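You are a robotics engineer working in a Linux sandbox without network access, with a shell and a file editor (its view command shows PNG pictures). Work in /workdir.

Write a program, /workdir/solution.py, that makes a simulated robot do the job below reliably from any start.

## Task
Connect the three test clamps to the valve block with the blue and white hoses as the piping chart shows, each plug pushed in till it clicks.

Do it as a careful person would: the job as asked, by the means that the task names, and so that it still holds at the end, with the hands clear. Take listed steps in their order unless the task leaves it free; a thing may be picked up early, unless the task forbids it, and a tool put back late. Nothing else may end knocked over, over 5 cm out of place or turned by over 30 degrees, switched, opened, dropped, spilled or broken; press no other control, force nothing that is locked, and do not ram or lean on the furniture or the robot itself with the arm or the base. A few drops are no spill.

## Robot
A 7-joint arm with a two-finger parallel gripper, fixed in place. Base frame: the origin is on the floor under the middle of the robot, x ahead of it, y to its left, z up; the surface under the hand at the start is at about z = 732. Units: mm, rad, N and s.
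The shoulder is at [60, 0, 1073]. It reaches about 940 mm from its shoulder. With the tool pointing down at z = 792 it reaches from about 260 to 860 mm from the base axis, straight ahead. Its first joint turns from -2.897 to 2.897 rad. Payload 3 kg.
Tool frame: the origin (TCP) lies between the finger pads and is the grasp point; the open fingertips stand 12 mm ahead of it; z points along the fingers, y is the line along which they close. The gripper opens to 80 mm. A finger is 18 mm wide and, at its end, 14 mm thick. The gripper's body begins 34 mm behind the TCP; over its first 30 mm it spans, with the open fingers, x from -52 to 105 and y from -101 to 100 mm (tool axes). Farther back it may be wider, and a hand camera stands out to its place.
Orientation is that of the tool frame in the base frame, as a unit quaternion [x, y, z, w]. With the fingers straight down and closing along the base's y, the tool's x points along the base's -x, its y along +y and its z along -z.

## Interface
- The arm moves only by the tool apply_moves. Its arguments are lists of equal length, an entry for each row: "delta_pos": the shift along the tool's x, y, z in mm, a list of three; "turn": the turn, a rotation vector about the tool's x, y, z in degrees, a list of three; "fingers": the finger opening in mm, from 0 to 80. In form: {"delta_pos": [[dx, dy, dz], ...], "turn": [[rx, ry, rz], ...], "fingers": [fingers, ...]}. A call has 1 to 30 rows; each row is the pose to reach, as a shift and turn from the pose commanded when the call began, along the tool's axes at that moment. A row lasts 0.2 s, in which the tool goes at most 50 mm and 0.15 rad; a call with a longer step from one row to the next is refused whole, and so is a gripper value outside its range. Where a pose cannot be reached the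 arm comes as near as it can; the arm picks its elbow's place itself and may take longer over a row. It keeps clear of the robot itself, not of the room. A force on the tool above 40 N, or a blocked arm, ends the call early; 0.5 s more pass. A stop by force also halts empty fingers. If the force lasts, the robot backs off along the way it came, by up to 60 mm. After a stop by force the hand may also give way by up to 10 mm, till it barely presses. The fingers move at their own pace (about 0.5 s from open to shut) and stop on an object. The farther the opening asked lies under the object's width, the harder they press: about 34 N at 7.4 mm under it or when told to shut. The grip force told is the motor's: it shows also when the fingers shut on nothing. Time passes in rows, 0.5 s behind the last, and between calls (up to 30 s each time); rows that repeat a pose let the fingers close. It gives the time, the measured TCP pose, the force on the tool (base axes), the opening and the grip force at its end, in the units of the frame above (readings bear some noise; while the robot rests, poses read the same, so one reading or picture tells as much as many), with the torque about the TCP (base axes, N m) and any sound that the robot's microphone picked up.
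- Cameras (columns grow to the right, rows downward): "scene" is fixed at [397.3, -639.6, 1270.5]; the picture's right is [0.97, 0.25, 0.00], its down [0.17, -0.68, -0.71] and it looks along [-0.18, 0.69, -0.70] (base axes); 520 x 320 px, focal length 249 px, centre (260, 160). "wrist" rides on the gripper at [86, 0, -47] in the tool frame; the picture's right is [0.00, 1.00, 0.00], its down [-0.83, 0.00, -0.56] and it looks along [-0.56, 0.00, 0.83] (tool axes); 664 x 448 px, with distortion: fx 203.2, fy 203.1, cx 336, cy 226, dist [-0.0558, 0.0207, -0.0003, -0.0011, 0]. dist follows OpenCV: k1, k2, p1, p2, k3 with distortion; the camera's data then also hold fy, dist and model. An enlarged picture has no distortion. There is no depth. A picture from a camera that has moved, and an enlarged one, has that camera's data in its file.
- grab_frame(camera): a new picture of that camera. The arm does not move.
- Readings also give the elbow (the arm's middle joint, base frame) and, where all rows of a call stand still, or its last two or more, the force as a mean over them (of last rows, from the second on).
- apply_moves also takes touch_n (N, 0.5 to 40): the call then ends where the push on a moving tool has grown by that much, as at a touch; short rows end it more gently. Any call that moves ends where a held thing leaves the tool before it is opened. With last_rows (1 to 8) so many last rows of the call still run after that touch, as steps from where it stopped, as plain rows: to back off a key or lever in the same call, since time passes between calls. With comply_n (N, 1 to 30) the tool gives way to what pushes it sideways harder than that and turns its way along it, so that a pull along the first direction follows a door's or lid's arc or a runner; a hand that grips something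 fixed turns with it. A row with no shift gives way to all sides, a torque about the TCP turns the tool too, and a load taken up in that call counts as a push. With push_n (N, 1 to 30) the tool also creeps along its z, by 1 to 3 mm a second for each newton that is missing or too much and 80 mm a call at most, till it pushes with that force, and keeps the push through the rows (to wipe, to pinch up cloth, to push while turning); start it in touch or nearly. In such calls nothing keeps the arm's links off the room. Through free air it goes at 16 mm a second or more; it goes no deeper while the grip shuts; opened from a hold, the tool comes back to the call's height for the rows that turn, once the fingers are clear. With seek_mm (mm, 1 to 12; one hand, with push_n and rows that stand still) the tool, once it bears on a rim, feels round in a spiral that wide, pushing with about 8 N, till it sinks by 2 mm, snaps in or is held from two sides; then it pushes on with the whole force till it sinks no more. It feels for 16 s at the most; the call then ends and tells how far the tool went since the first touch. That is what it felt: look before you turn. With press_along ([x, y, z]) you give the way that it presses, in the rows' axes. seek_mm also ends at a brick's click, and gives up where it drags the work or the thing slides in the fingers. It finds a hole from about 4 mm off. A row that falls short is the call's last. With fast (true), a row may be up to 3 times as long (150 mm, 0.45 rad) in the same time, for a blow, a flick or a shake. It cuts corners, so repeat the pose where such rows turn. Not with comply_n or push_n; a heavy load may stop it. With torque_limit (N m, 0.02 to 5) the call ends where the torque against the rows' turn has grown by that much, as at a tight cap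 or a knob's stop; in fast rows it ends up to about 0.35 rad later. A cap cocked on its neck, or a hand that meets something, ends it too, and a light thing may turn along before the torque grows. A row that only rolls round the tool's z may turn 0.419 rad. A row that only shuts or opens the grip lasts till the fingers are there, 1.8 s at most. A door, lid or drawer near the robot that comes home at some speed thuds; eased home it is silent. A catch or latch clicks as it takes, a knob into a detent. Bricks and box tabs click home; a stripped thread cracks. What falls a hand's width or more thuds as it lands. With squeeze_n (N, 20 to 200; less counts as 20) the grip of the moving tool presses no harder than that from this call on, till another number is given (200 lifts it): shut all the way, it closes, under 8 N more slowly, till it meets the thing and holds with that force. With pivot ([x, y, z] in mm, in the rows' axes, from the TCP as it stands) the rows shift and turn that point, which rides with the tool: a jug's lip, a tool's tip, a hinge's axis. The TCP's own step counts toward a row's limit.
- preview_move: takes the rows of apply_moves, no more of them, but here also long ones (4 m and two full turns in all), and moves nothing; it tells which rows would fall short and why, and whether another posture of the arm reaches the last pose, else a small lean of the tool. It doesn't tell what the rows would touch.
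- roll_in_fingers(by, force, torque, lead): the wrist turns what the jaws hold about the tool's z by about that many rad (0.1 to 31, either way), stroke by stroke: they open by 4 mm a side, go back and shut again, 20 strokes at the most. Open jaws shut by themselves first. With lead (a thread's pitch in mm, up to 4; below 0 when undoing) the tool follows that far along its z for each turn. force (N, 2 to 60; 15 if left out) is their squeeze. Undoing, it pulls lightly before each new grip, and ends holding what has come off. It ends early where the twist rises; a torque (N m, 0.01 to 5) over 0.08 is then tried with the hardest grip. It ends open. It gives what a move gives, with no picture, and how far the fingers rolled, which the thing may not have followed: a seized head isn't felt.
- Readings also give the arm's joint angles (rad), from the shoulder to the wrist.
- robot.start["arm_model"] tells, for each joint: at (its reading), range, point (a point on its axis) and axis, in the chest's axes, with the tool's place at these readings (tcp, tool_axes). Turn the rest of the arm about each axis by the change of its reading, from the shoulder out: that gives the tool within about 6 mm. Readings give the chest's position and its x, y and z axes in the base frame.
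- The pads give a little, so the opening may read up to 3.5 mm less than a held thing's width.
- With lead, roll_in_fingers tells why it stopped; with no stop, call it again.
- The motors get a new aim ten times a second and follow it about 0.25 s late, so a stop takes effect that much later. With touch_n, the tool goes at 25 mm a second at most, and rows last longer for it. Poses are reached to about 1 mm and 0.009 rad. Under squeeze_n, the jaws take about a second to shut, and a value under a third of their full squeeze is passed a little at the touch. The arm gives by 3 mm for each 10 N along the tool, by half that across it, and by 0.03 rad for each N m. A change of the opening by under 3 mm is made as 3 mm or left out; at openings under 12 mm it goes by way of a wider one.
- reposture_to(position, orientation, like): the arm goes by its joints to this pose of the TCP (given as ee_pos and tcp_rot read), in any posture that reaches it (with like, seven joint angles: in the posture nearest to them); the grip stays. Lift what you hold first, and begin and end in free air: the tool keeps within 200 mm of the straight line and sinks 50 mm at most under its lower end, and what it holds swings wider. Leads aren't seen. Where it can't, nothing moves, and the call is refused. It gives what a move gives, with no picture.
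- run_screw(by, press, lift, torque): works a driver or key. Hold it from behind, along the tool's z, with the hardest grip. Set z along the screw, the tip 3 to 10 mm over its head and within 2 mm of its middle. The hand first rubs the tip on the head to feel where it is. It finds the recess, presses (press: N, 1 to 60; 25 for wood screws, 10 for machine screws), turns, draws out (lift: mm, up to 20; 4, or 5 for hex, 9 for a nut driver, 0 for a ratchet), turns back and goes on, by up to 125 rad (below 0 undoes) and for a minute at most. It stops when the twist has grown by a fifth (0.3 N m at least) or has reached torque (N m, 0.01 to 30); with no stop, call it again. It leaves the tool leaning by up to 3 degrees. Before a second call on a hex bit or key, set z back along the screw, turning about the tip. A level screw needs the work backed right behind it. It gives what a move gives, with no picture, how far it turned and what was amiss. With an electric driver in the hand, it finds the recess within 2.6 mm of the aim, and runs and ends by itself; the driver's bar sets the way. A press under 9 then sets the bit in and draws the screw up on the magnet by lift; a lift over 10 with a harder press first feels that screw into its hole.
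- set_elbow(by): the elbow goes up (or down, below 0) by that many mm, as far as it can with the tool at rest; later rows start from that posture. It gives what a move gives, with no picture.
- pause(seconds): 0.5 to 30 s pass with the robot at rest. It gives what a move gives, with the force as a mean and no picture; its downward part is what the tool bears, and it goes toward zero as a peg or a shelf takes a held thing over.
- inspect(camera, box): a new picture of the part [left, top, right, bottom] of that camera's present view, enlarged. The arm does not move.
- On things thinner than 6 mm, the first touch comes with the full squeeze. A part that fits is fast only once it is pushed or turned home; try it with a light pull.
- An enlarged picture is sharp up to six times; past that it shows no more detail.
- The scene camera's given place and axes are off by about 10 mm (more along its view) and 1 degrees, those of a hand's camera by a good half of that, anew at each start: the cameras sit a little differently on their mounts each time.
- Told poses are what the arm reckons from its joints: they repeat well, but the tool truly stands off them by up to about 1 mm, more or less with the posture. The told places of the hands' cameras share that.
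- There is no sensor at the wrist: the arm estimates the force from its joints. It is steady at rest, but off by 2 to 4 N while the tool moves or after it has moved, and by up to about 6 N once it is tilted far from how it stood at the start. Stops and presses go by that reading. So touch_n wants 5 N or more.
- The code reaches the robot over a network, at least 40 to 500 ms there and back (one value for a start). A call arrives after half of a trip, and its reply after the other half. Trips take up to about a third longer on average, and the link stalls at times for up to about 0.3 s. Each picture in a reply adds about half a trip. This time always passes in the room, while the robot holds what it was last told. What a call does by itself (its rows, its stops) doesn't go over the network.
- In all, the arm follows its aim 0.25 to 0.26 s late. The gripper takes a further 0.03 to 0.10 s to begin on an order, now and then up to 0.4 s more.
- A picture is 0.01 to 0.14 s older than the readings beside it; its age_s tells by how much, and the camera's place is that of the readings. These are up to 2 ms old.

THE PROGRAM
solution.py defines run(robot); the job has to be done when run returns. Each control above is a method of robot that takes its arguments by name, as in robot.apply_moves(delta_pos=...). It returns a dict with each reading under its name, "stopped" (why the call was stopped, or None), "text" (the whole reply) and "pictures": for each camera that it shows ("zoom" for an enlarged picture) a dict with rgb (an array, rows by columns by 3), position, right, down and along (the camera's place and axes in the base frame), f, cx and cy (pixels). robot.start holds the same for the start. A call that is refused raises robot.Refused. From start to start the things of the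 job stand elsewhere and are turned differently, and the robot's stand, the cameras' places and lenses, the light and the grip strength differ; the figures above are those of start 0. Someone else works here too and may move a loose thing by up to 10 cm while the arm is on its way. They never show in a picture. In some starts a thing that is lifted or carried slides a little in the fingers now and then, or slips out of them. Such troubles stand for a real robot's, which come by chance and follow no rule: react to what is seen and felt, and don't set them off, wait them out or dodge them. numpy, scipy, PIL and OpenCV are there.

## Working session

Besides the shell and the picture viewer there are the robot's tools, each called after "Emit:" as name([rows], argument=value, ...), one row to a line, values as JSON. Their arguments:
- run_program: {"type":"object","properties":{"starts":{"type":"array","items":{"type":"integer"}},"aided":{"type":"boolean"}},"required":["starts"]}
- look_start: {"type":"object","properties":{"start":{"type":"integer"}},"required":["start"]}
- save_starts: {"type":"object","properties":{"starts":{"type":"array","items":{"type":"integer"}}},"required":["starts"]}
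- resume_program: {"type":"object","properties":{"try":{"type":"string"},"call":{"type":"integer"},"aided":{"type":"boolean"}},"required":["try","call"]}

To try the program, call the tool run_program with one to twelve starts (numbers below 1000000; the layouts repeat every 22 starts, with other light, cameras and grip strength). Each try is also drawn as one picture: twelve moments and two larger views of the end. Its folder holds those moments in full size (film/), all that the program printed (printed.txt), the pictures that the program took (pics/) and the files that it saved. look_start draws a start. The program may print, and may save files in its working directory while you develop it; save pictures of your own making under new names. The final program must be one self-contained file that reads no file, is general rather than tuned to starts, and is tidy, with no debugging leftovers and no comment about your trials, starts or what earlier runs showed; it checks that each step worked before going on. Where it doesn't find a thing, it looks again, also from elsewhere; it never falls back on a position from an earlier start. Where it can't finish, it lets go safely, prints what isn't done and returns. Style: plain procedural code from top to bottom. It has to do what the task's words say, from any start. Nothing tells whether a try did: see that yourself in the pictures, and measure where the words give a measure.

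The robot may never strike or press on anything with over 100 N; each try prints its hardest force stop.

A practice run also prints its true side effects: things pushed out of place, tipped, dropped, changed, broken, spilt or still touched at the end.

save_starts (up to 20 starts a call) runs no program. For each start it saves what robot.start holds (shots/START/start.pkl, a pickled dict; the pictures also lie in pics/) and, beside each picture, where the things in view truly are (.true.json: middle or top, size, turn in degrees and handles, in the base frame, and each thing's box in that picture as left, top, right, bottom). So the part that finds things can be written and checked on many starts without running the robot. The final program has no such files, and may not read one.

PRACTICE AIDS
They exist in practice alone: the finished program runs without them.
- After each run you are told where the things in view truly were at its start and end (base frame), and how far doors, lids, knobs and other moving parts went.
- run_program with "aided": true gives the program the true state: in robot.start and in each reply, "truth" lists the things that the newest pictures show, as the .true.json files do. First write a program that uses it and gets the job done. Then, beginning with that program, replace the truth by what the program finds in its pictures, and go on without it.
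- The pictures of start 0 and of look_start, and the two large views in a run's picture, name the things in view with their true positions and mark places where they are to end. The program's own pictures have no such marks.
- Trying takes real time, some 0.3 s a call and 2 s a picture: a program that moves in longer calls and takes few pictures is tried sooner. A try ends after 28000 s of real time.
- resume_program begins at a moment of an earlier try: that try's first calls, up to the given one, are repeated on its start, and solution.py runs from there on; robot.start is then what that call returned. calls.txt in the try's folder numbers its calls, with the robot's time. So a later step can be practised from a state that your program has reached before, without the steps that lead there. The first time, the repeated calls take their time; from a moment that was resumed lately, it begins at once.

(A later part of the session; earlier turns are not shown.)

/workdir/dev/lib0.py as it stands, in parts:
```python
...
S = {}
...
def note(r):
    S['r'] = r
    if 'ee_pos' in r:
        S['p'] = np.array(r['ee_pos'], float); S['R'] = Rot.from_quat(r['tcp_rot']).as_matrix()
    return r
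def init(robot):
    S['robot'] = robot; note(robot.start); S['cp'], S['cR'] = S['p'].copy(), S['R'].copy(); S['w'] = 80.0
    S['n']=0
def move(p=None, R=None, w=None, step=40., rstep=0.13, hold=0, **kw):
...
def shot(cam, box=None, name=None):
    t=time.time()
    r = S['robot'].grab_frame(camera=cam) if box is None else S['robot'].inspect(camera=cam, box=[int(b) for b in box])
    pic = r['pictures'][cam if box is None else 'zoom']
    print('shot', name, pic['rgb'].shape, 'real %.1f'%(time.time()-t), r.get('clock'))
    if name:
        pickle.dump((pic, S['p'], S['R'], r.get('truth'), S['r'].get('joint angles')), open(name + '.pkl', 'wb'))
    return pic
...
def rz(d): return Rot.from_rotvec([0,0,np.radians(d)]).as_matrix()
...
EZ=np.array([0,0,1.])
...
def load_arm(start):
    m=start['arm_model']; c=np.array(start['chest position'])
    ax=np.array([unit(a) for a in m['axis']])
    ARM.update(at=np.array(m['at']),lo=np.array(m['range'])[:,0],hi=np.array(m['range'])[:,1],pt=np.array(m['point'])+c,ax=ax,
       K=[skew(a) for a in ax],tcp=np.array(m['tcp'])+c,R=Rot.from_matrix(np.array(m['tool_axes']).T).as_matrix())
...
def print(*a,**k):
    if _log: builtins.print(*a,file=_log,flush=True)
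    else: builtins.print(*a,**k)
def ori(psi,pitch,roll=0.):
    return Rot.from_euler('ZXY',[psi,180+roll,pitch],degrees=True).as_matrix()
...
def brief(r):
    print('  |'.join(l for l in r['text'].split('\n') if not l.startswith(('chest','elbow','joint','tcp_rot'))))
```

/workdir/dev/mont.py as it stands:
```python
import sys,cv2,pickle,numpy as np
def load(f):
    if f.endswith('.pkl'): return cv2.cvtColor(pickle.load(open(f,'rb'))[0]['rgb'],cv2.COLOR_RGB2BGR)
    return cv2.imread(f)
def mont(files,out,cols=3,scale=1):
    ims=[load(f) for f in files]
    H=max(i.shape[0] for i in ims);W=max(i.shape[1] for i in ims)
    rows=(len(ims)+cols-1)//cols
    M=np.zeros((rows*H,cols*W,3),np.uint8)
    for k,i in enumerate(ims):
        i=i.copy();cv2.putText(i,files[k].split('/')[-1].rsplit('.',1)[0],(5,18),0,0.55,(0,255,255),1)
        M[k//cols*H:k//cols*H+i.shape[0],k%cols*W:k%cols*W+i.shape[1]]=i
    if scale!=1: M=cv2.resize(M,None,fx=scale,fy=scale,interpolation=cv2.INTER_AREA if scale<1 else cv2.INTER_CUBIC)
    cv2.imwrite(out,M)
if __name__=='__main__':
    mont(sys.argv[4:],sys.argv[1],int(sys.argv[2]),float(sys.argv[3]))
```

```bash
cd /workdir; cut -c1-330 runs/011_start0/log.txt | grep -v "^shot\|^move" | sed 's/|ft_torque[^|]*//; s/|force[^|]*//'; python3 dev/mont.py v/a.png 3 1 runs/011_start0/{i0,i1,i2}.pkl
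```

```text
clock: 47.2  |ee_pos: [482.9, -141.5, 798.9]  |mean force: [-2.85, -0.68, -1.57]  |gripper_width: 17.2  |grip_force: 33.7
clock: 48.5  |ee_pos: [482.7, -141.7, 800.2]  |mean force: [-1.99, -1.55, -6.83]  |gripper_width: 17.2  |grip_force: 34.5
clock: 49.7  |ee_pos: [482.7, -141.3, 801.9]  |mean force: [-2.24, -1.69, -7.28]  |gripper_width: 17.2  |grip_force: 34.3
clock: 50.9  |ee_pos: [482.6, -141.4, 805.2]  |mean force: [-2.62, -1.46, -2.71]  |gripper_width: 17.2  |grip_force: 34.2
clock: 52.2  |ee_pos: [482.6, -140.7, 806.4]  |mean force: [-2.82, 0.86, -4.05]  |gripper_width: 17.2  |grip_force: 34.4
clock: 53.4  |ee_pos: [482.5, -141.0, 808.7]  |mean force: [-3.25, 0.78, -3.78]  |gripper_width: 17.2  |grip_force: 34.1
clock: 54.7  |ee_pos: [482.5, -141.0, 810.3]  |mean force: [-3.11, 0.61, -3.31]  |gripper_width: 17.2  |grip_force: 34.4
clock: 55.9  |ee_pos: [482.5, -140.8, 812.5]  |mean force: [-3.31, 0.5, -3.55]  |gripper_width: 17.2  |grip_force: 34.2
clock: 57.1  |ee_pos: [482.8, -141.0, 814.2]  |mean force: [-3.52, 0.79, -3.44]  |gripper_width: 17.2  |grip_force: 34.1
clock: 58.4  |ee_pos: [482.8, -141.0, 816.7]  |mean force: [-3.34, 0.48, -2.83]  |gripper_width: 17.2  |grip_force: 33.7
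clock: 59.6  |ee_pos: [482.7, -140.9, 818.7]  |mean force: [-3.5, 0.65, -2.57]  |gripper_width: 17.2  |grip_force: 34.5
clock: 60.8  |ee_pos: [482.7, -141.0, 820.6]  |mean force: [-3.53, 0.74, -2.78]  |gripper_width: 17.2  |grip_force: 33.8
    {'name': 'white hose plug', 'centre': [489.0, -141.0, 821.0], 'yaw': -177.0, 'tilt': 2, 'foot_top_z': [798.0, 844.0]}
```

View /workdir/v/a.png

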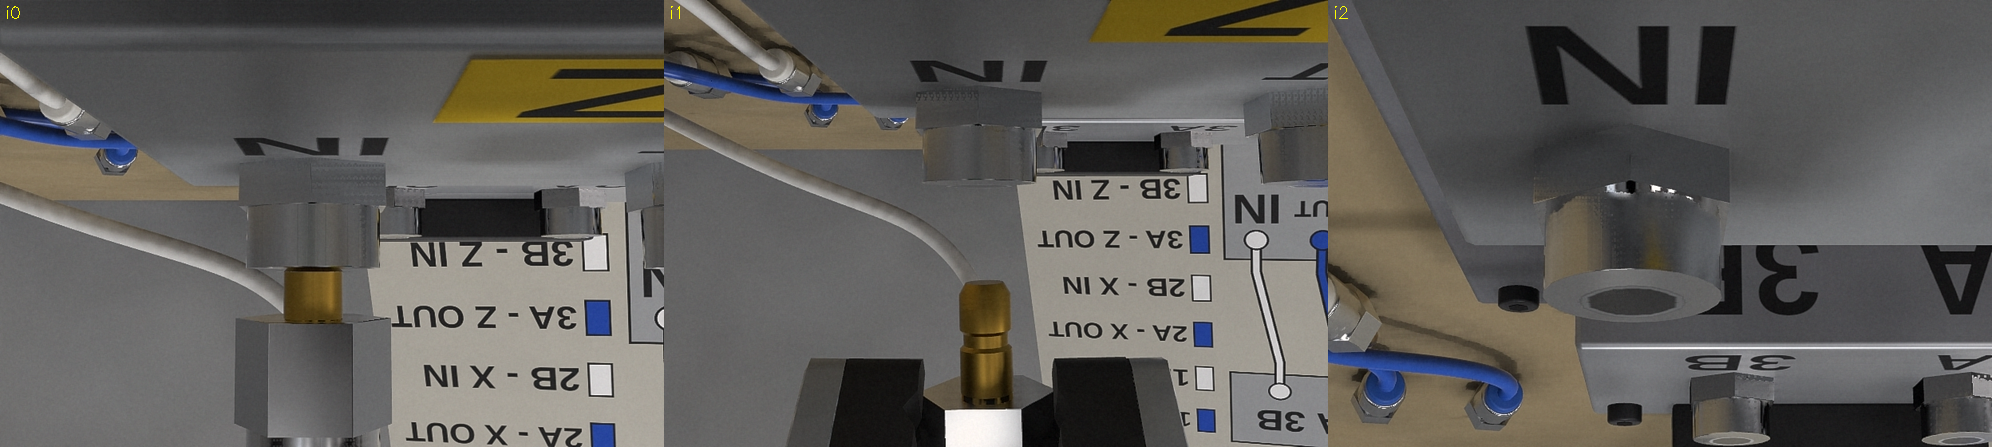

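```bash
cd /workdir; cat > dev/e9.py <<'E'
def push(n,rows=3,**kw):
    R=S['cR']
    r=note(S['robot'].apply_moves(delta_pos=[[0,0,0]]*rows,turn=[[0,0,0]]*rows,fingers=[S['w']]*rows,push_n=n,press_along=(R.T@-EZ).tolist(),**kw))
    S['cp'],S['cR']=S['p'].copy(),S['R'].copy(); brief(r); return r
def run(robot):
    init(robot); load_arm(robot.start)
    S['w']=0
    R=ori(180,-45)
    move([480.0,-141.8,811],R,step=10,hold=2)
    push(15,seek_mm=3)
    shot('wrist',[276,220,396,380],'i0')
    r=move(S['cp']+[0,0,-3],hold=2); brief(r)
    P=S['cp'].copy(); R=S['cR'].copy(); T=np.array([489,-141.8,780.])
    for d in ([1.5,0,0],[0,1.5,0],[-1.5,0,0],[0,-1.5,0]):
        print(d); r=move(P+d,R,hold=2); brief(r)
    for d in ([3,0,0],[0,3,0],[-3,0,0],[0,-3,0]):
        Q=Rot.from_rotvec(d,degrees=True).as_matrix()
        print('tilt',d); r=move(T+Q@(P-T),Q@R,hold=2); brief(r)
    move(P,R,hold=1)
    move(w=34,hold=2)
    move([470,-141.5,822],R,step=10,hold=1)
    shot('wrist',[296,200,376,300],'i1')
E
cat dev/lib0.py dev/e9.py > solution.py
```

```text
(no output)
```

Emit:
resume_program(try="runs/008_start0", call=8, aided=true)

```text
start 0: the program ran to its end; ended at 42 s after 16 calls; force stops 0; side effects: none; picture: runs/012_start0/film.png
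truly, at the start (base frame, mm): blue test hose middle [443.0, 248.0, 724.0]; blue hose plug middle [557.0, 248.0, 728.0], turned 170.0 degrees; blue hose plug middle [549.0, 207.0, 728.0], turned 170.0 degrees; blue test hose middle [443.0, 411.0, 725.0]; blue hose plug middle [542.0, 467.0, 728.0], turned -162.0 degrees; blue hose plug middle [554.0, 429.0, 729.0], turned -62.0 degrees; blue test hose middle [706.0, -250.0, 729.0]; blue hose plug middle [807.0, -201.0, 728.0], turned 162.0 degrees; blue hose plug middle [793.0, -241.0, 728.0], turned 156.0 degrees; white test hose middle [575.0, 394.0, 724.0]; white hose plug middle [677.0, 344.0, 728.0], turned 144.0 degrees; white hose plug middle [652.0, 310.0, 728.0], turned 144.0 degrees; white test hose middle [579.0, -260.0, 724.0]; white hose plug middle [688.0, -227.0, 728.0], turned -172.0 degrees; white hose plug middle [692.0, -268.0, 728.0], turned -176.0 degrees; white test hose middle [641.0, -385.0, 724.0]
truly, at the end (base frame, mm): blue hose plug middle [557.0, 248.0, 728.0], turned 170.0 degrees; blue hose plug middle [549.0, 207.0, 728.0], turned 170.0 degrees; blue test hose middle [443.0, 411.0, 725.0]; blue hose plug middle [542.0, 467.0, 728.0], turned -162.0 degrees; blue hose plug middle [554.0, 429.0, 729.0], turned -62.0 degrees; blue test hose middle [705.0, -250.0, 729.0]; blue hose plug middle [807.0, -201.0, 728.0], turned 162.0 degrees; blue hose plug middle [793.0, -241.0, 728.0], turned 155.0 degrees; white test hose middle [575.0, 394.0, 724.0]; white hose plug middle [677.0, 344.0, 728.0], turned 144.0 degrees; white hose plug middle [652.0, 310.0, 728.0], turned 144.0 degrees; white test hose middle [579.0, -260.0, 724.0]; white hose plug middle [688.0, -227.0, 728.0],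 turned -177.0 degrees; white hose plug middle [692.0, -268.0, 728.0], turned 118.0 degrees; white test hose middle [603.0, -181.0, 805.0]; white hose plug middle [689.0, -312.0, 731.0], turned 26.0 degrees
```

```bash
cd /workdir; cut -c1-530 runs/012_start0/log.txt | grep -v "^shot\|^move" | sed 's/|force[^|]*//; s/|gripper_width[^|]*//;s/|grip_force[^|]*//'; python3 dev/mont.py v/a.png 3 .7 runs/012_start0/{i0,i1}.pkl
```

```text
clock: 26.3  |ee_pos: [479.5, -142.2, 800.5]  |mean force: [-2.92, 1.08, 5.85]  |ft_torque: [0.12, -0.51, -0.1]  |the tool went since the first touch: [-0.6, -0.1, -5.7]  |stopped in row 3: it sank and bears again, or is held from two sides; the commanded pose is now the measured one
clock: 27.7  |ee_pos: [479.4, -142.3, 800.3]  |mean force: [-4.25, 2.4, 10.32]  |ft_torque: [0.12, -0.57, -0.09]  
[1.5, 0, 0]
clock: 28.9  |ee_pos: [479.6, -142.3, 800.2]  |mean force: [-6.03, 2.21, 11.27]  |ft_torque: [0.1, -0.54, -0.1]  
[0, 1.5, 0]
clock: 30.2  |ee_pos: [479.6, -142.2, 800.2]  |mean force: [-3.67, 0.25, 7.63]  |ft_torque: [0.07, -0.56, -0.12]  
[-1.5, 0, 0]
clock: 31.4  |ee_pos: [479.6, -142.3, 800.2]  |mean force: [-2.29, 2.62, 7.86]  |ft_torque: [0.09, -0.59, -0.1]  
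[0, -1.5, 0]
clock: 32.6  |ee_pos: [479.6, -142.4, 800.2]  |mean force: [-4.15, 4.91, 8.65]  |ft_torque: [0.15, -0.54, -0.08]  
tilt [3, 0, 0]
clock: 33.9  |ee_pos: [479.7, -143.1, 800.3]  |mean force: [-4.54, 2.32, 8.89]  |ft_torque: [0.05, -0.54, -0.13]  
tilt [0, 3, 0]
clock: 35.1  |ee_pos: [480.5, -142.3, 800.4]  |mean force: [-4.36, -0.03, 8.31]  |ft_torque: [0.0, -0.63, -0.03]  
tilt [-3, 0, 0]
clock: 36.4  |ee_pos: [479.8, -141.3, 799.9]  |mean force: [-3.87, 1.72, 8.36]  |ft_torque: [-0.06, -0.56, -0.06]  
tilt [0, -3, 0]
clock: 37.6  |ee_pos: [478.6, -142.4, 799.4]  |mean force: [-4.79, 1.67, 8.62]  |ft_torque: [-0.04, -0.47, -0.19]  
```

View /workdir/v/a.png

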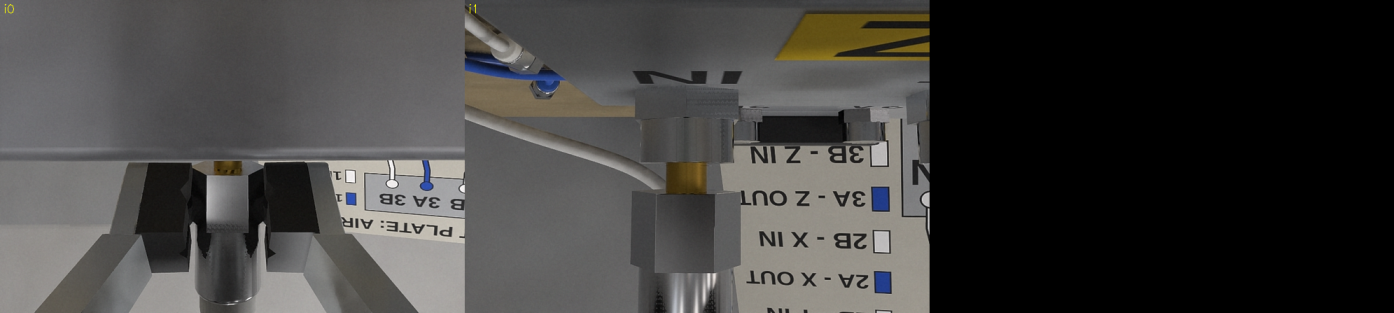

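```bash
cd /workdir; cat runs/012_start0/calls.txt | sed -n 8,13p; cat > dev/e10.py <<'E'
def short(r): print(r['ee_pos'],r.get('mean force',r['force']),r['ft_torque'],[l for l in r['text'].split('\n') if 'sound' in l or 'click' in l or 'stopped' in l])
def run(robot):
    init(robot); load_arm(robot.start)
    S['w']=0
    R=S['cR'].copy(); P=S['p']+[-1,0.5,-3]; T=np.array([489,-141.8,780.])
    for rad in (3,6):
      for a in range(0,360,60):
        d=rz(a)@[rad,0,0]; print(d); r=move(P+d,R,hold=2); short(r)
    for d in ([7,0,0],[0,7,0],[-7,0,0],[0,-7,0]):
        Q=Rot.from_rotvec(d,degrees=True).as_matrix()
        print('tilt',d); r=move(T+Q@(P-T),Q@R,hold=2); short(r)
    for d in ([0,0,20],[0,0,-20],[0,0,40],[0,0,0]):
        Q=Rot.from_rotvec(d,degrees=True).as_matrix()
        print('twist',d); r=move(T+Q@(P-T)-[0,0,2],Q@R,hold=2); short(r)
    move(P,R,hold=1)
    move(w=34,hold=2)
    move([470,-141.5,822],R,step=10,hold=1)
    shot('wrist',[296,200,376,300],'i1')
E
cat dev/lib0.py dev/e10.py > solution.py
```

```text
8 19.1 s apply_moves
9 20.9 s apply_moves
10 26.3 s apply_moves
11 26.4 s inspect
12 27.7 s apply_moves
13 28.9 s apply_moves
```

Emit:
resume_program(try="runs/012_start0", call=10)

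```text
start 0: the program ran to its end; ended at 62 s after 24 calls; force stops 0; side effects: none; picture: runs/013_start0/film.png
truly, at the start (base frame, mm): blue test hose middle [443.0, 248.0, 724.0]; blue hose plug middle [557.0, 248.0, 728.0], turned 170.0 degrees; blue hose plug middle [549.0, 207.0, 728.0], turned 170.0 degrees; blue test hose middle [443.0, 411.0, 725.0]; blue hose plug middle [542.0, 467.0, 728.0], turned -162.0 degrees; blue hose plug middle [554.0, 429.0, 729.0], turned -62.0 degrees; blue test hose middle [706.0, -250.0, 729.0]; blue hose plug middle [807.0, -201.0, 728.0], turned 162.0 degrees; blue hose plug middle [793.0, -241.0, 728.0], turned 156.0 degrees; white test hose middle [575.0, 394.0, 724.0]; white hose plug middle [677.0, 344.0, 728.0], turned 144.0 degrees; white hose plug middle [652.0, 310.0, 728.0], turned 144.0 degrees; white test hose middle [579.0, -260.0, 724.0]; white hose plug middle [688.0, -227.0, 728.0], turned -172.0 degrees; white hose plug middle [692.0, -268.0, 728.0], turned -176.0 degrees; white test hose middle [641.0, -385.0, 724.0]
truly, at the end (base frame, mm): blue test hose middle [443.0, 248.0, 724.0]; blue hose plug middle [557.0, 248.0, 728.0], turned 170.0 degrees; blue hose plug middle [549.0, 207.0, 728.0], turned 170.0 degrees; blue test hose middle [443.0, 411.0, 725.0]; blue hose plug middle [542.0, 467.0, 728.0], turned -162.0 degrees; blue hose plug middle [554.0, 429.0, 729.0], turned -62.0 degrees; blue test hose middle [705.0, -250.0, 729.0]; blue hose plug middle [807.0, -201.0, 728.0], turned 162.0 degrees; blue hose plug middle [793.0, -241.0, 728.0], turned 155.0 degrees; white test hose middle [575.0, 394.0, 724.0]; white hose plug middle [677.0, 344.0, 728.0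], turned 144.0 degrees; white hose plug middle [652.0, 310.0, 728.0], turned 144.0 degrees; white test hose middle [579.0, -260.0, 724.0]; white hose plug middle [688.0, -227.0, 728.0], turned -177.0 degrees; white hose plug middle [692.0, -268.0, 728.0], turned 118.0 degrees; white test hose middle [602.0, -183.0, 805.0]
```

```bash
cd /workdir; cat runs/013_start0/log.txt | cut -c1-220 | tail -80; ls runs/013_start0; cat dev/e10.py
```

```text
[3. 0. 0.]
move 3 real 1.8 clk 27.5 err [-1.6 -0.6  2.8] [-0.11  0.   -0.05] F [-6.7, 1.0, 8.2] w 17.2 q [-0.86, 0.33, 0.447, 2.559, 2.693, 0.501, -3.147] None []
[479.9, -142.3, 800.3] [-6.74, 1.07, 8.27] [0.09, -0.51, -0.08] []
[1.5 2.6 0. ]
move 3 real 1.4 clk 28.7 err [-0.1 -2.9  2.8] [-0.42 -0.26 -0.18] F [-4.4, -5.3, 6.6] w 17.2 q [-0.855, 0.328, 0.442, 2.56, 2.707, 0.506, -3.159] None []
[479.9, -142.0, 800.3] [-4.42, -5.24, 6.61] [-0.07, -0.55, -0.16] []
[-1.5  2.6  0. ]
move 3 real 1.5 clk 30.0 err [ 2.5 -2.9  2.7] [-0.36 -0.51 -0.03] F [1.5, -3.7, 5.7] w 17.2 q [-0.857, 0.326, 0.442, 2.566, 2.7, 0.515, -3.157] None []
[479.5, -142.0, 800.2] [1.4, -3.62, 5.74] [-0.08, -0.62, -0.09] []
[-3.  0.  0.]
move 3 real 1.8 clk 31.2 err [ 3.4 -0.7  2.6] [-0.15 -0.62  0.06] F [3.6, 1.7, 6.3] w 17.2 q [-0.86, 0.326, 0.442, 2.567, 2.688, 0.518, -3.147] None []
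[478.9, -142.4, 800.1] [3.49, 1.67, 6.09] [0.09, -0.61, -0.11] []
[-1.5 -2.6  0. ]
move 3 real 1.4 clk 32.5 err [1.9 1.7 2.6] [ 0.22 -0.41  0.35] F [-0.5, 7.7, 8.3] w 17.2 q [-0.862, 0.326, 0.443, 2.564, 2.672, 0.513, -3.133] None []
[478.9, -142.6, 800.1] [-0.55, 7.44, 8.33] [0.21, -0.56, -0.07] []
[ 1.5 -2.6  0. ]
move 3 real 2.2 clk 33.7 err [-0.7  1.7  2.5] [ 0.16 -0.15  0.2 ] F [-5.9, 6.2, 8.9] w 17.2 q [-0.859, 0.328, 0.442, 2.56, 2.677, 0.503, -3.135] None []
[479.3, -142.6, 800.0] [-5.9, 6.24, 8.9] [0.2, -0.47, -0.12] []
[6. 0. 0.]
move 3 real 2.1 clk 34.9 err [-4.  -0.4  2.4] [0.   0.11 0.  ] F [-11.9, 1.8, 7.5] w 17.2 q [-0.852, 0.33, 0.438, 2.555, 2.691, 0.497, -3.142] None []
[480.5, -142.1, 799.9] [-12.03, 1.75, 7.66] [0.03, -0.5, -0.18] []
[3.  5.2 0. ]
move 3 real 1.7 clk 36.2 err [-1.  -5.1  2.4] [-0.49 -0.15 -0.59] F [-7.0, -11.1, 5.0] w 17.2 q [-0.84, 0.328, 0.429, 2.559, 2.717, 0.506, -3.163] None []
[480.5, -141.6, 799.9] [-7.1, -11.02, 4.97] [-0.28, -0.56, -0.23] []
[-3.   5.2  0. ]
move 3 real 2.0 clk 37.4 err [ 3.7 -5.1  2.3] [-0.59 -0.62 -0.38] F [4.2, -10.1, 3.7] w 17.2 q [-0.841, 0.325, 0.428, 2.569, 2.712, 0.522, -3.163] None []
[479.2, -141.6, 799.8] [4.03, -10.17, 3.8] [-0.31, -0.62, -0.24] []
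[-6.  0.  0.]
move 3 real 2.1 clk 38.6 err [ 6.  -0.3  2.2] [-0.15 -0.77  0.06] F [9.0, -0.7, 3.8] w 17.2 q [-0.846, 0.323, 0.429, 2.571, 2.69, 0.524, -3.145] None []
[478.5, -142.0, 799.7] [9.0, -0.75, 3.75] [-0.07, -0.65, -0.1] []
[-3.  -5.2  0. ]
move 3 real 2.0 clk 39.9 err [2.7 4.1 2.2] [ 0.13 -0.51  0.56] F [2.9, 12.5, 7.4] w 17.2 q [-0.852, 0.326, 0.431, 2.566, 2.662, 0.518, -3.124] None []
[478.2, -142.8, 799.7] [2.82, 12.33, 7.42] [0.1, -0.62, -0.02] []
[ 3.  -5.2  0. ]
move 3 real 1.9 clk 41.1 err [-1.9  3.9  1.8] [ 0.18 -0.    0.45] F [-7.8, 11.4, 8.4] w 17.2 q [-0.845, 0.33, 0.429, 2.557, 2.665, 0.504, -3.122] None []
[479.6, -143.0, 799.3] [-7.83, 11.4, 8.35] [-0.02, -0.62, -0.07] []
tilt [7, 0, 0]
move 3 real 2.2 clk 42.4 err [1.1  0.13 1.72] [-0.47 -0.47  0.17] F [-1.5, 3.9, 5.3] w 17.2 q [-0.939, 0.347, 0.499, 2.555, 2.515, 0.508, -2.948] None []
[479.6, -143.7, 799.1] [-1.37, 3.95, 4.67] [-0.62, -0.37, -0.28] []
tilt [0, 7, 0]
move 4 real 2.1 clk 43.8 err [-0.21 -0.3   1.45] [-0.24 -0.36 -0.32] F [-3.8, 0.4, 5.1] w 17.2 q [-0.805, 0.339, 0.429, 2.491, 2.714, 0.333, -3.126] None []
[480.5, -142.0, 800.1] [-3.93, 0.37, 5.11] [-0.28, -0.47, -0.13] []
tilt [-7, 0, 0]
move 4 real 2.5 clk 45.2 err [ 0.7  -1.23  1.24] [ 0.16 -0.24 -0.07] F [-3.3, -1.6, 3.8] w 16.8 q [-0.66, 0.304, 0.276, 2.578, 2.845, 0.545, -3.3] None []
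[479.2, -140.8, 798.6] [-3.2, -1.64, 4.06] [0.0, -0.63, -0.33] []
tilt [0, -7, 0]
move 4 real 2.4 clk 46.6 err [ 1.15 -1.    1.81] [-0.36 -0.23 -0.06] F [0.1, -1.9, 3.5] w 16.8 q [-0.733, 0.319, 0.29, 2.63, 2.67, 0.719, -3.129] None []
[477.6, -142.7, 797.9] [0.39, -1.28, 3.74] [-0.28, -0.6, -0.23] []
twist [0, 0, 20]
move 5 real 2.6 clk 48.3 err [1.3 0.7 2.7] [ 0.05 -0.65  0.17] F [-2.3, 5.4, 7.2] w 16.8 q [-0.754, 0.33, 0.298, 2.552, 2.117, 0.585, -2.894] None []
[480.4, -144.6, 798.2] [-2.09, 5.04, 7.66] [-0.09, -0.61, -0.17] []
twist [0, 0, -20]
move 8 real 6.5 clk 52.6 err [-1.27 -0.99  1.9 ] [-0.4  -0.32 -0.11] F [-2.6, 0.9, 4.8] w 15.2 q [1.196, 0.97, -1.107, 2.632, 2.855, 0.693, -1.901] None []
[477.9, -139.1, 797.4] [-2.38, 0.9, 5.88] [-0.22, -0.38, -0.24] []
twist [0, 0, 40]
move 11 real 4.1 clk 55.4 err [0.21 0.27 1.7 ] [ 0.31 -0.46  0.06] F [-3.8, 3.6, 6.4] w 15.2 q [0.845, 1.21, -1.274, 2.571, 2.154, 1.747, -2.463] None []
[481.1, -148.2, 797.2] [-3.96, 3.79, 6.46] [-0.02, -0.35, -0.33] []
twist [0, 0, 0]
move 8 real 3.8 clk 57.6 err [-1.9 -1.   2.4] [-0.2  -0.15  0.16] F [-4.9, 0.3, 8.3] w 15.2 q [1.133, 1.018, -1.173, 2.71, 2.635, 1.091, -2.053] None []
[476.6, -142.7, 797.9] [-5.22, 0.11, 8.13] [-0.09, -0.24, -0.29] []
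move 2 real 1.6 clk 58.7 err [-1.8 -1.   0.5] [-0.2   0.11  0.17] F [-5.7, 1.3, 1.5] w 15.2 q [1.133, 1.018, -1.175, 2.709, 2.628, 1.091, -2.049] None []
move 3 real 2.2 clk 60.5 err [-1.9 -1.1  0.5] [-0.09  0.1   0.21] F [-1.2, 1.6, -2.3] w 34.0 q [1.131, 1.018, -1.175, 2.71, 2.628, 1.093, -2.051] None []
move 4 real 0.9 clk 62.0 err [ 0.   0.3 -0.4] [-0.09  0.1   0.21] F [-1.3, 0.6, -2.3] w 34.0 q [1.204, 0.979, -1.264, 2.756, 2.567, 1.073, -2.03] None []
shot i1 (447, 664, 3) real 1.3 None
calls.txt
film
film.png
i1.pkl
log.txt
pics
printed.txt
solution.py
def short(r): print(r['ee_pos'],r.get('mean force',r['force']),r['ft_torque'],[l for l in r['text'].split('\n') if 'sound' in l or 'click' in l or 'stopped' in l])
def run(robot):
    init(robot); load_arm(robot.start)
    S['w']=0
    R=S['cR'].copy(); P=S['p']+[-1,0.5,-3]; T=np.array([489,-141.8,780.])
    for rad in (3,6):
      for a in range(0,360,60):
        d=rz(a)@[rad,0,0]; print(d); r=move(P+d,R,hold=2); short(r)
    for d in ([7,0,0],[0,7,0],[-7,0,0],[0,-7,0]):
        Q=Rot.from_rotvec(d,degrees=True).as_matrix()
        print('tilt',d); r=move(T+Q@(P-T),Q@R,hold=2); short(r)
    for d in ([0,0,20],[0,0,-20],[0,0,40],[0,0,0]):
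        Q=Rot.from_rotvec(d,degrees=True).as_matrix()
        print('twist',d); r=move(T+Q@(P-T)-[0,0,2],Q@R,hold=2); short(r)
    move(P,R,hold=1)
    move(w=34,hold=2)
    move([470,-141.5,822],R,step=10,hold=1)
    shot('wrist',[296,200,376,300],'i1')
```

```bash
cd /workdir; cat dev/lib0.py; ls dev runs
```

```text
import time, pickle
import numpy as np, cv2
from scipy.spatial.transform import Rotation as Rot
np.set_printoptions(precision=2, suppress=True, linewidth=200)
S = {}
def unit(v):
    v = np.asarray(v, float); return v / np.linalg.norm(v)
def note(r):
    S['r'] = r
    if 'ee_pos' in r:
        S['p'] = np.array(r['ee_pos'], float); S['R'] = Rot.from_quat(r['tcp_rot']).as_matrix()
    return r
def init(robot):
    S['robot'] = robot; note(robot.start); S['cp'], S['cR'] = S['p'].copy(), S['R'].copy(); S['w'] = 80.0
    S['n']=0
def move(p=None, R=None, w=None, step=40., rstep=0.13, hold=0, **kw):
    p = S['cp'] if p is None else np.asarray(p, float); R = S['cR'] if R is None else R
    if w is not None: S['w'] = w
    p0, R0 = S['cp'], S['cR']
    rv = Rot.from_matrix(R0.T @ R).as_rotvec()
    n = max(1, int(np.ceil(max(np.linalg.norm(p - p0) / step, np.linalg.norm(rv) / rstep))))
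    poses = [(p0 + (p - p0) * k / n, R0 @ Rot.from_rotvec(rv * k / n).as_matrix()) for k in range(1, n + 1)]
    poses += [poses[-1]] * hold
    for i in range(0, len(poses), 30):
        ch = poses[i:i + 30]; p0, R0 = S['cp'], S['cR']
        t=time.time()
        r = note(S['robot'].apply_moves(delta_pos=[(R0.T @ (a - p0)).tolist() for a, b in ch],
            turn=[Rot.from_matrix(R0.T @ b).as_rotvec(degrees=True).tolist() for a, b in ch], fingers=[S['w']] * len(ch), **kw))
        S['cp'], S['cR'] = ch[-1]
        print('move', len(ch), 'real %.1f'%(time.time()-t), 'clk', r['clock'], 'err', S['p'] - S['cp'], Rot.from_matrix(S['R'] @ S['cR'].T).as_rotvec(degrees=True), 'F', r['force'], 'w', r['gripper_width'], 'q', r['joint angles'], r['stopped'], list(r.get('pictures',{})))
        if r['stopped']:
            print(r['text'])
            S['cp'], S['cR'] = S['p'].copy(), S['R'].copy(); break
    return r
def frame(z, y):
    z = unit(z); y = np.asarray(y, float); y = unit(y - z * (y @ z)); return np.column_stack([np.cross(y, z), y, z])
def shot(cam, box=None, name=None):
    t=time.time()
    r = S['robot'].grab_frame(camera=cam) if box is None else S['robot'].inspect(camera=cam, box=[int(b) for b in box])
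    pic = r['pictures'][cam if box is None else 'zoom']
    print('shot', name, pic['rgb'].shape, 'real %.1f'%(time.time()-t), r.get('clock'))
    if name:
        pickle.dump((pic, S['p'], S['R'], r.get('truth'), S['r'].get('joint angles')), open(name + '.pkl', 'wb'))
    return pic
def project(pic, P):
    d = np.asarray(P, float) - pic['position']
    x, y = d @ pic['right'] / (d @ pic['along']), d @ pic['down'] / (d @ pic['along'])
    if 'dist' in pic:
        k1, k2, p1, p2, k3 = pic['dist']; r2 = x * x + y * y; g = 1 + k1 * r2 + k2 * r2 * r2
        x, y = x * g + 2 * p1 * x * y + p2 * (r2 + 2 * x * x), y * g + p1 * (r2 + 2 * y * y) + 2 * p2 * x * y
    return np.stack([pic['cx'] + pic['f'] * x, pic['cy'] + pic.get('fy', pic['f']) * y], -1)
def zoom(cam, P, half, name=None):
    pic = shot(cam) ; u, v = project(pic, P); H, W = pic['rgb'].shape[:2]
    u = np.clip(u, half, W - half); v = np.clip(v, half, H - half)
    return shot(cam, [u - half, v - half, u + half, v + half], name)
RTC = np.array([[0,1,0],[-0.8266,0,-0.5628],[-0.5628,0,0.8266]]).T
PTC = np.array([85.7,0,-46.6])
def campose(c, target, right):
    a = unit(np.asarray(target,float)-c); r = np.asarray(right,float); r = unit(r-a*(r@a))
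    Rc = np.column_stack([r, np.cross(a, r), a]); R = Rot.from_matrix(Rc @ RTC.T).as_matrix()
    return np.asarray(c,float) - R @ PTC, R
def rz(d): return Rot.from_rotvec([0,0,np.radians(d)]).as_matrix()
def boxshot(pic, pts, name=None, cam='wrist', m=8):
    uv = project(pic, pts); H, W = pic['rgb'].shape[:2]
    lo = np.maximum(uv.min(0)-m, 0); hi = np.minimum(uv.max(0)+m, [W,H])
    return shot(cam, [lo[0],lo[1],hi[0],hi[1]], name)
EZ=np.array([0,0,1.])
def grasp_frame(u, a, down=-EZ):
    u=unit(u); d=unit(down-u*(down@u)); a=np.radians(a)
    z=np.sin(a)*u+np.cos(a)*d; x=np.cos(a)*u-np.sin(a)*d
    return np.column_stack([x,np.cross(z,x),z])
def plugs(truth):
    out=[]
    ends=[np.array(c) for t in truth if 'test hose' in t['name'] for c in t['corners']]
    for t in truth:
        if 'plug' in t['name']:
            c=np.array(t['centre']); e=min(ends,key=lambda e:abs(np.linalg.norm(e-c)-23))
            out.append((t['name'][0],c,unit(c-e),t))
    return out
def show(truth, near, rad=300):
    for t in truth:
        if np.linalg.norm(np.array(t['centre'])-near)<rad: print('   ',{k:v for k,v in t.items() if k not in('size','box')})
def skew(a): return np.array([[0,-a[2],a[1]],[a[2],0,-a[0]],[-a[1],a[0],0.]])
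ARM={}
def load_arm(start):
    m=start['arm_model']; c=np.array(start['chest position'])
    ax=np.array([unit(a) for a in m['axis']])
    ARM.update(at=np.array(m['at']),lo=np.array(m['range'])[:,0],hi=np.array(m['range'])[:,1],pt=np.array(m['point'])+c,ax=ax,
       K=[skew(a) for a in ax],tcp=np.array(m['tcp'])+c,R=Rot.from_matrix(np.array(m['tool_axes']).T).as_matrix())
def fk(q):
    q=np.atleast_2d(q); n=len(q); R=np.tile(np.eye(3),(n,1,1)); t=np.zeros((n,3)); pts=[];axs=[]
    for j in range(7):
        pt=R@ARM['pt'][j]+t; pts.append(pt); axs.append(R@ARM['ax'][j])
        d=(q[:,j]-ARM['at'][j])[:,None,None]; K=ARM['K'][j]
        R=R@(np.eye(3)+np.sin(d)*K+(1-np.cos(d))*(K@K)); t=pt-R@ARM['pt'][j]
    return R@ARM['tcp']+t,R@ARM['R'],np.stack(pts,1),np.stack(axs,1)
def ik(p,R,q,iters=60,pull=0.):
    q=np.atleast_2d(q).astype(float).copy()
    for i in range(iters):
        a,Ra,pts,axs=fk(q)
        e=np.concatenate([(p-a)/300,Rot.from_matrix(R@Ra.transpose(0,2,1)).as_rotvec()],1)
        J=np.concatenate([np.cross(axs,a[:,None]-pts)/300,axs],2).transpose(0,2,1)
        Ji=J.transpose(0,2,1)@np.linalg.inv(J@J.transpose(0,2,1)+1e-3*np.eye(6))
        dq=(Ji@e[...,None])[...,0]
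        if pull and i<iters-10:
            g=np.zeros_like(q); g[:,2]=-q[:,2]*pull
            dq+=g-(Ji@J@g[...,None])[...,0]
        dq*=np.minimum(1,.4/np.maximum(1e-9,np.abs(dq).max(1)))[:,None]
        q=np.clip(q+dq,ARM['lo']+.1,ARM['hi']-.1)
    return q,np.linalg.norm(e,axis=1)
def repose(p,R,q):
    t=time.time();c=S['r']['clock']
    r=note(S['robot'].reposture_to(position=list(map(float,p)),orientation=Rot.from_matrix(R).as_quat().tolist(),like=list(map(float,q))))
    S['cp'],S['cR']=np.array(p,float),R
    print('repose real %.1f sim %.1f'%(time.time()-t,r['clock']-c),'err',S['p']-p,Rot.from_matrix(S['R'] @ R.T).as_rotvec(degrees=True),'dq',np.array(r['joint angles'])-q,'q',np.array(q),r['stopped'])
    return r
import builtins
_log=open('log.txt','w') if __name__!='lib0' else None
def print(*a,**k):
    if _log: builtins.print(*a,file=_log,flush=True)
    else: builtins.print(*a,**k)
def ori(psi,pitch,roll=0.):
    return Rot.from_euler('ZXY',[psi,180+roll,pitch],degrees=True).as_matrix()
def path(way,step=35.,rstep=7.):
    out=[]
    way=[np.array(w,float) for w in way]
    for a,b in zip(way,way[1:]):
        d=b-a; n=max(1,int(np.ceil(max(np.linalg.norm(d[:3])/step,np.linalg.norm(d[3:])/rstep))))
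        out+=[a+d*k/n for k in range(1,n+1)]
    return [(w[:3],ori(*w[3:])) for w in out]
def sim(poses,q):
    q=np.array(q)[None];out=[]
    for p,R in poses:
        q,e=ik(p,R,q,iters=4);out.append(np.r_[q[0],e])
    return np.array(out)
def follow(poses,w=None,hold=0,**kw):
    if w is not None: S['w']=w
    poses=poses+[poses[-1]]*hold
    for i in range(0, len(poses), 30):
        ch = poses[i:i + 30]; p0, R0 = S['cp'], S['cR']
        t=time.time()
        r = note(S['robot'].apply_moves(delta_pos=[(R0.T @ (a - p0)).tolist() for a, b in ch],
            turn=[Rot.from_matrix(R0.T @ b).as_rotvec(degrees=True).tolist() for a, b in ch], fingers=[S['w']] * len(ch), **kw))
        S['cp'], S['cR'] = ch[-1]
        print('follow', len(ch), 'real %.1f'%(time.time()-t), 'clk', r['clock'], 'err', S['p'] - S['cp'], Rot.from_matrix(S['R'] @ S['cR'].T).as_rotvec(degrees=True), 'F', r['force'], 'w', r['gripper_width'], 'q', r['joint angles'], r['stopped'])
        if r['stopped']:
            S['cp'], S['cR'] = S['p'].copy(), S['R'].copy(); break
    return r
def truth(near,rad=350):
    r=S['robot'].grab_frame(camera='scene'); show([t for t in r['truth'] if 'plug' in t['name']],near,rad); return r['truth']
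def brief(r):
    print('  |'.join(l for l in r['text'].split('\n') if not l.startswith(('chest','elbow','joint','tcp_rot'))))
dev:
cal0.pkl
e1.py
e10.py
e2.py
e3.py
e4.py
e5.py
e6.py
e7.py
e8.py
e9.py
geo1.py
lib0.py
mont.py
rect.py
t1.py
t2.py

runs:
002_start1
004_start0
005_start0
006_start0
007_start0
007_start1
007_start10
007_start11
007_start2
007_start3
007_start4
007_start5
007_start6
007_start7
007_start8
007_start9
008_start0
009_start0
010_start0
011_start0
012_start0
013_start0
```

```bash
cd /workdir; mkdir -p v; python3 dev/mont.py v/a.png 2 1 runs/013_start0/i1.pkl runs/013_start0/film.png; cat dev/e9.py; cat dev/e8.py; cat dev/e7.py; cat runs/008_start0/calls.txt
```

```text
def push(n,rows=3,**kw):
    R=S['cR']
    r=note(S['robot'].apply_moves(delta_pos=[[0,0,0]]*rows,turn=[[0,0,0]]*rows,fingers=[S['w']]*rows,push_n=n,press_along=(R.T@-EZ).tolist(),**kw))
    S['cp'],S['cR']=S['p'].copy(),S['R'].copy(); brief(r); return r
def run(robot):
    init(robot); load_arm(robot.start)
    S['w']=0
    R=ori(180,-45)
    move([480.0,-141.8,811],R,step=10,hold=2)
    push(15,seek_mm=3)
    shot('wrist',[276,220,396,380],'i0')
    r=move(S['cp']+[0,0,-3],hold=2); brief(r)
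    P=S['cp'].copy(); R=S['cR'].copy(); T=np.array([489,-141.8,780.])
    for d in ([1.5,0,0],[0,1.5,0],[-1.5,0,0],[0,-1.5,0]):
        print(d); r=move(P+d,R,hold=2); brief(r)
    for d in ([3,0,0],[0,3,0],[-3,0,0],[0,-3,0]):
        Q=Rot.from_rotvec(d,degrees=True).as_matrix()
        print('tilt',d); r=move(T+Q@(P-T),Q@R,hold=2); brief(r)
    move(P,R,hold=1)
    move(w=34,hold=2)
    move([470,-141.5,822],R,step=10,hold=1)
    shot('wrist',[296,200,376,300],'i1')
def run(robot):
    init(robot); load_arm(robot.start)
    S['w']=34
    R=ori(180,-45)
    move([470,-141.5,822],R,step=10,hold=1)
    shot('wrist',[296,200,376,300],'i0')
    move([482,-141.8,803],R,step=10,hold=1)
    r=move(w=0,hold=3); brief(r)
    for z in np.arange(805,826,2):
        r=move([482,-141.8,z],R,hold=2); brief(r)
    shot('wrist',[296,200,376,330],'i1')
    r=robot.grab_frame(camera='wrist'); show(r['truth'],S['p'],100)
    move([482,-141.8,850],R,hold=2)
    shot('wrist',[296,150,376,230],'i2')
def run(robot):
    init(robot); load_arm(robot.start)
    S['w']=34
    R=ori(180,-45)
    # lowest finger corner: 12*cos+9*sin=14.85 below, 2.1 ahead of the TCP
    move([487,-141.5,842],R,step=10,hold=1)
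    move(w=8,hold=3)
    shot('wrist',[276,220,396,380],'i0')
    for z in np.arange(839,810,-2):
        r=move([487,-141.5,z],R,hold=2); brief(r)
        if r['force'][2]>33 or 'click' in r['text']: break
    shot('wrist',[276,220,396,380],'i1')
    move([487,-141.5,840],R,hold=1)
    move(w=34,hold=2)
    move(S['cp']-R[:,2]*40,hold=2)
    shot('wrist',[276,220,396,380],'i2')
    r=robot.grab_frame(camera='wrist'); show(r['truth'],S['p'],100)
1 6.3 s apply_moves
2 8.2 s apply_moves
3 10.0 s apply_moves
4 10.2 s inspect
5 13.7 s apply_moves
6 13.8 s grab_frame
7 14.0 s inspect
8 19.1 s apply_moves
9 19.2 s grab_frame
10 19.4 s inspect
11 19.7 s grab_frame
12 19.9 s inspect
13 20.1 s grab_frame
```

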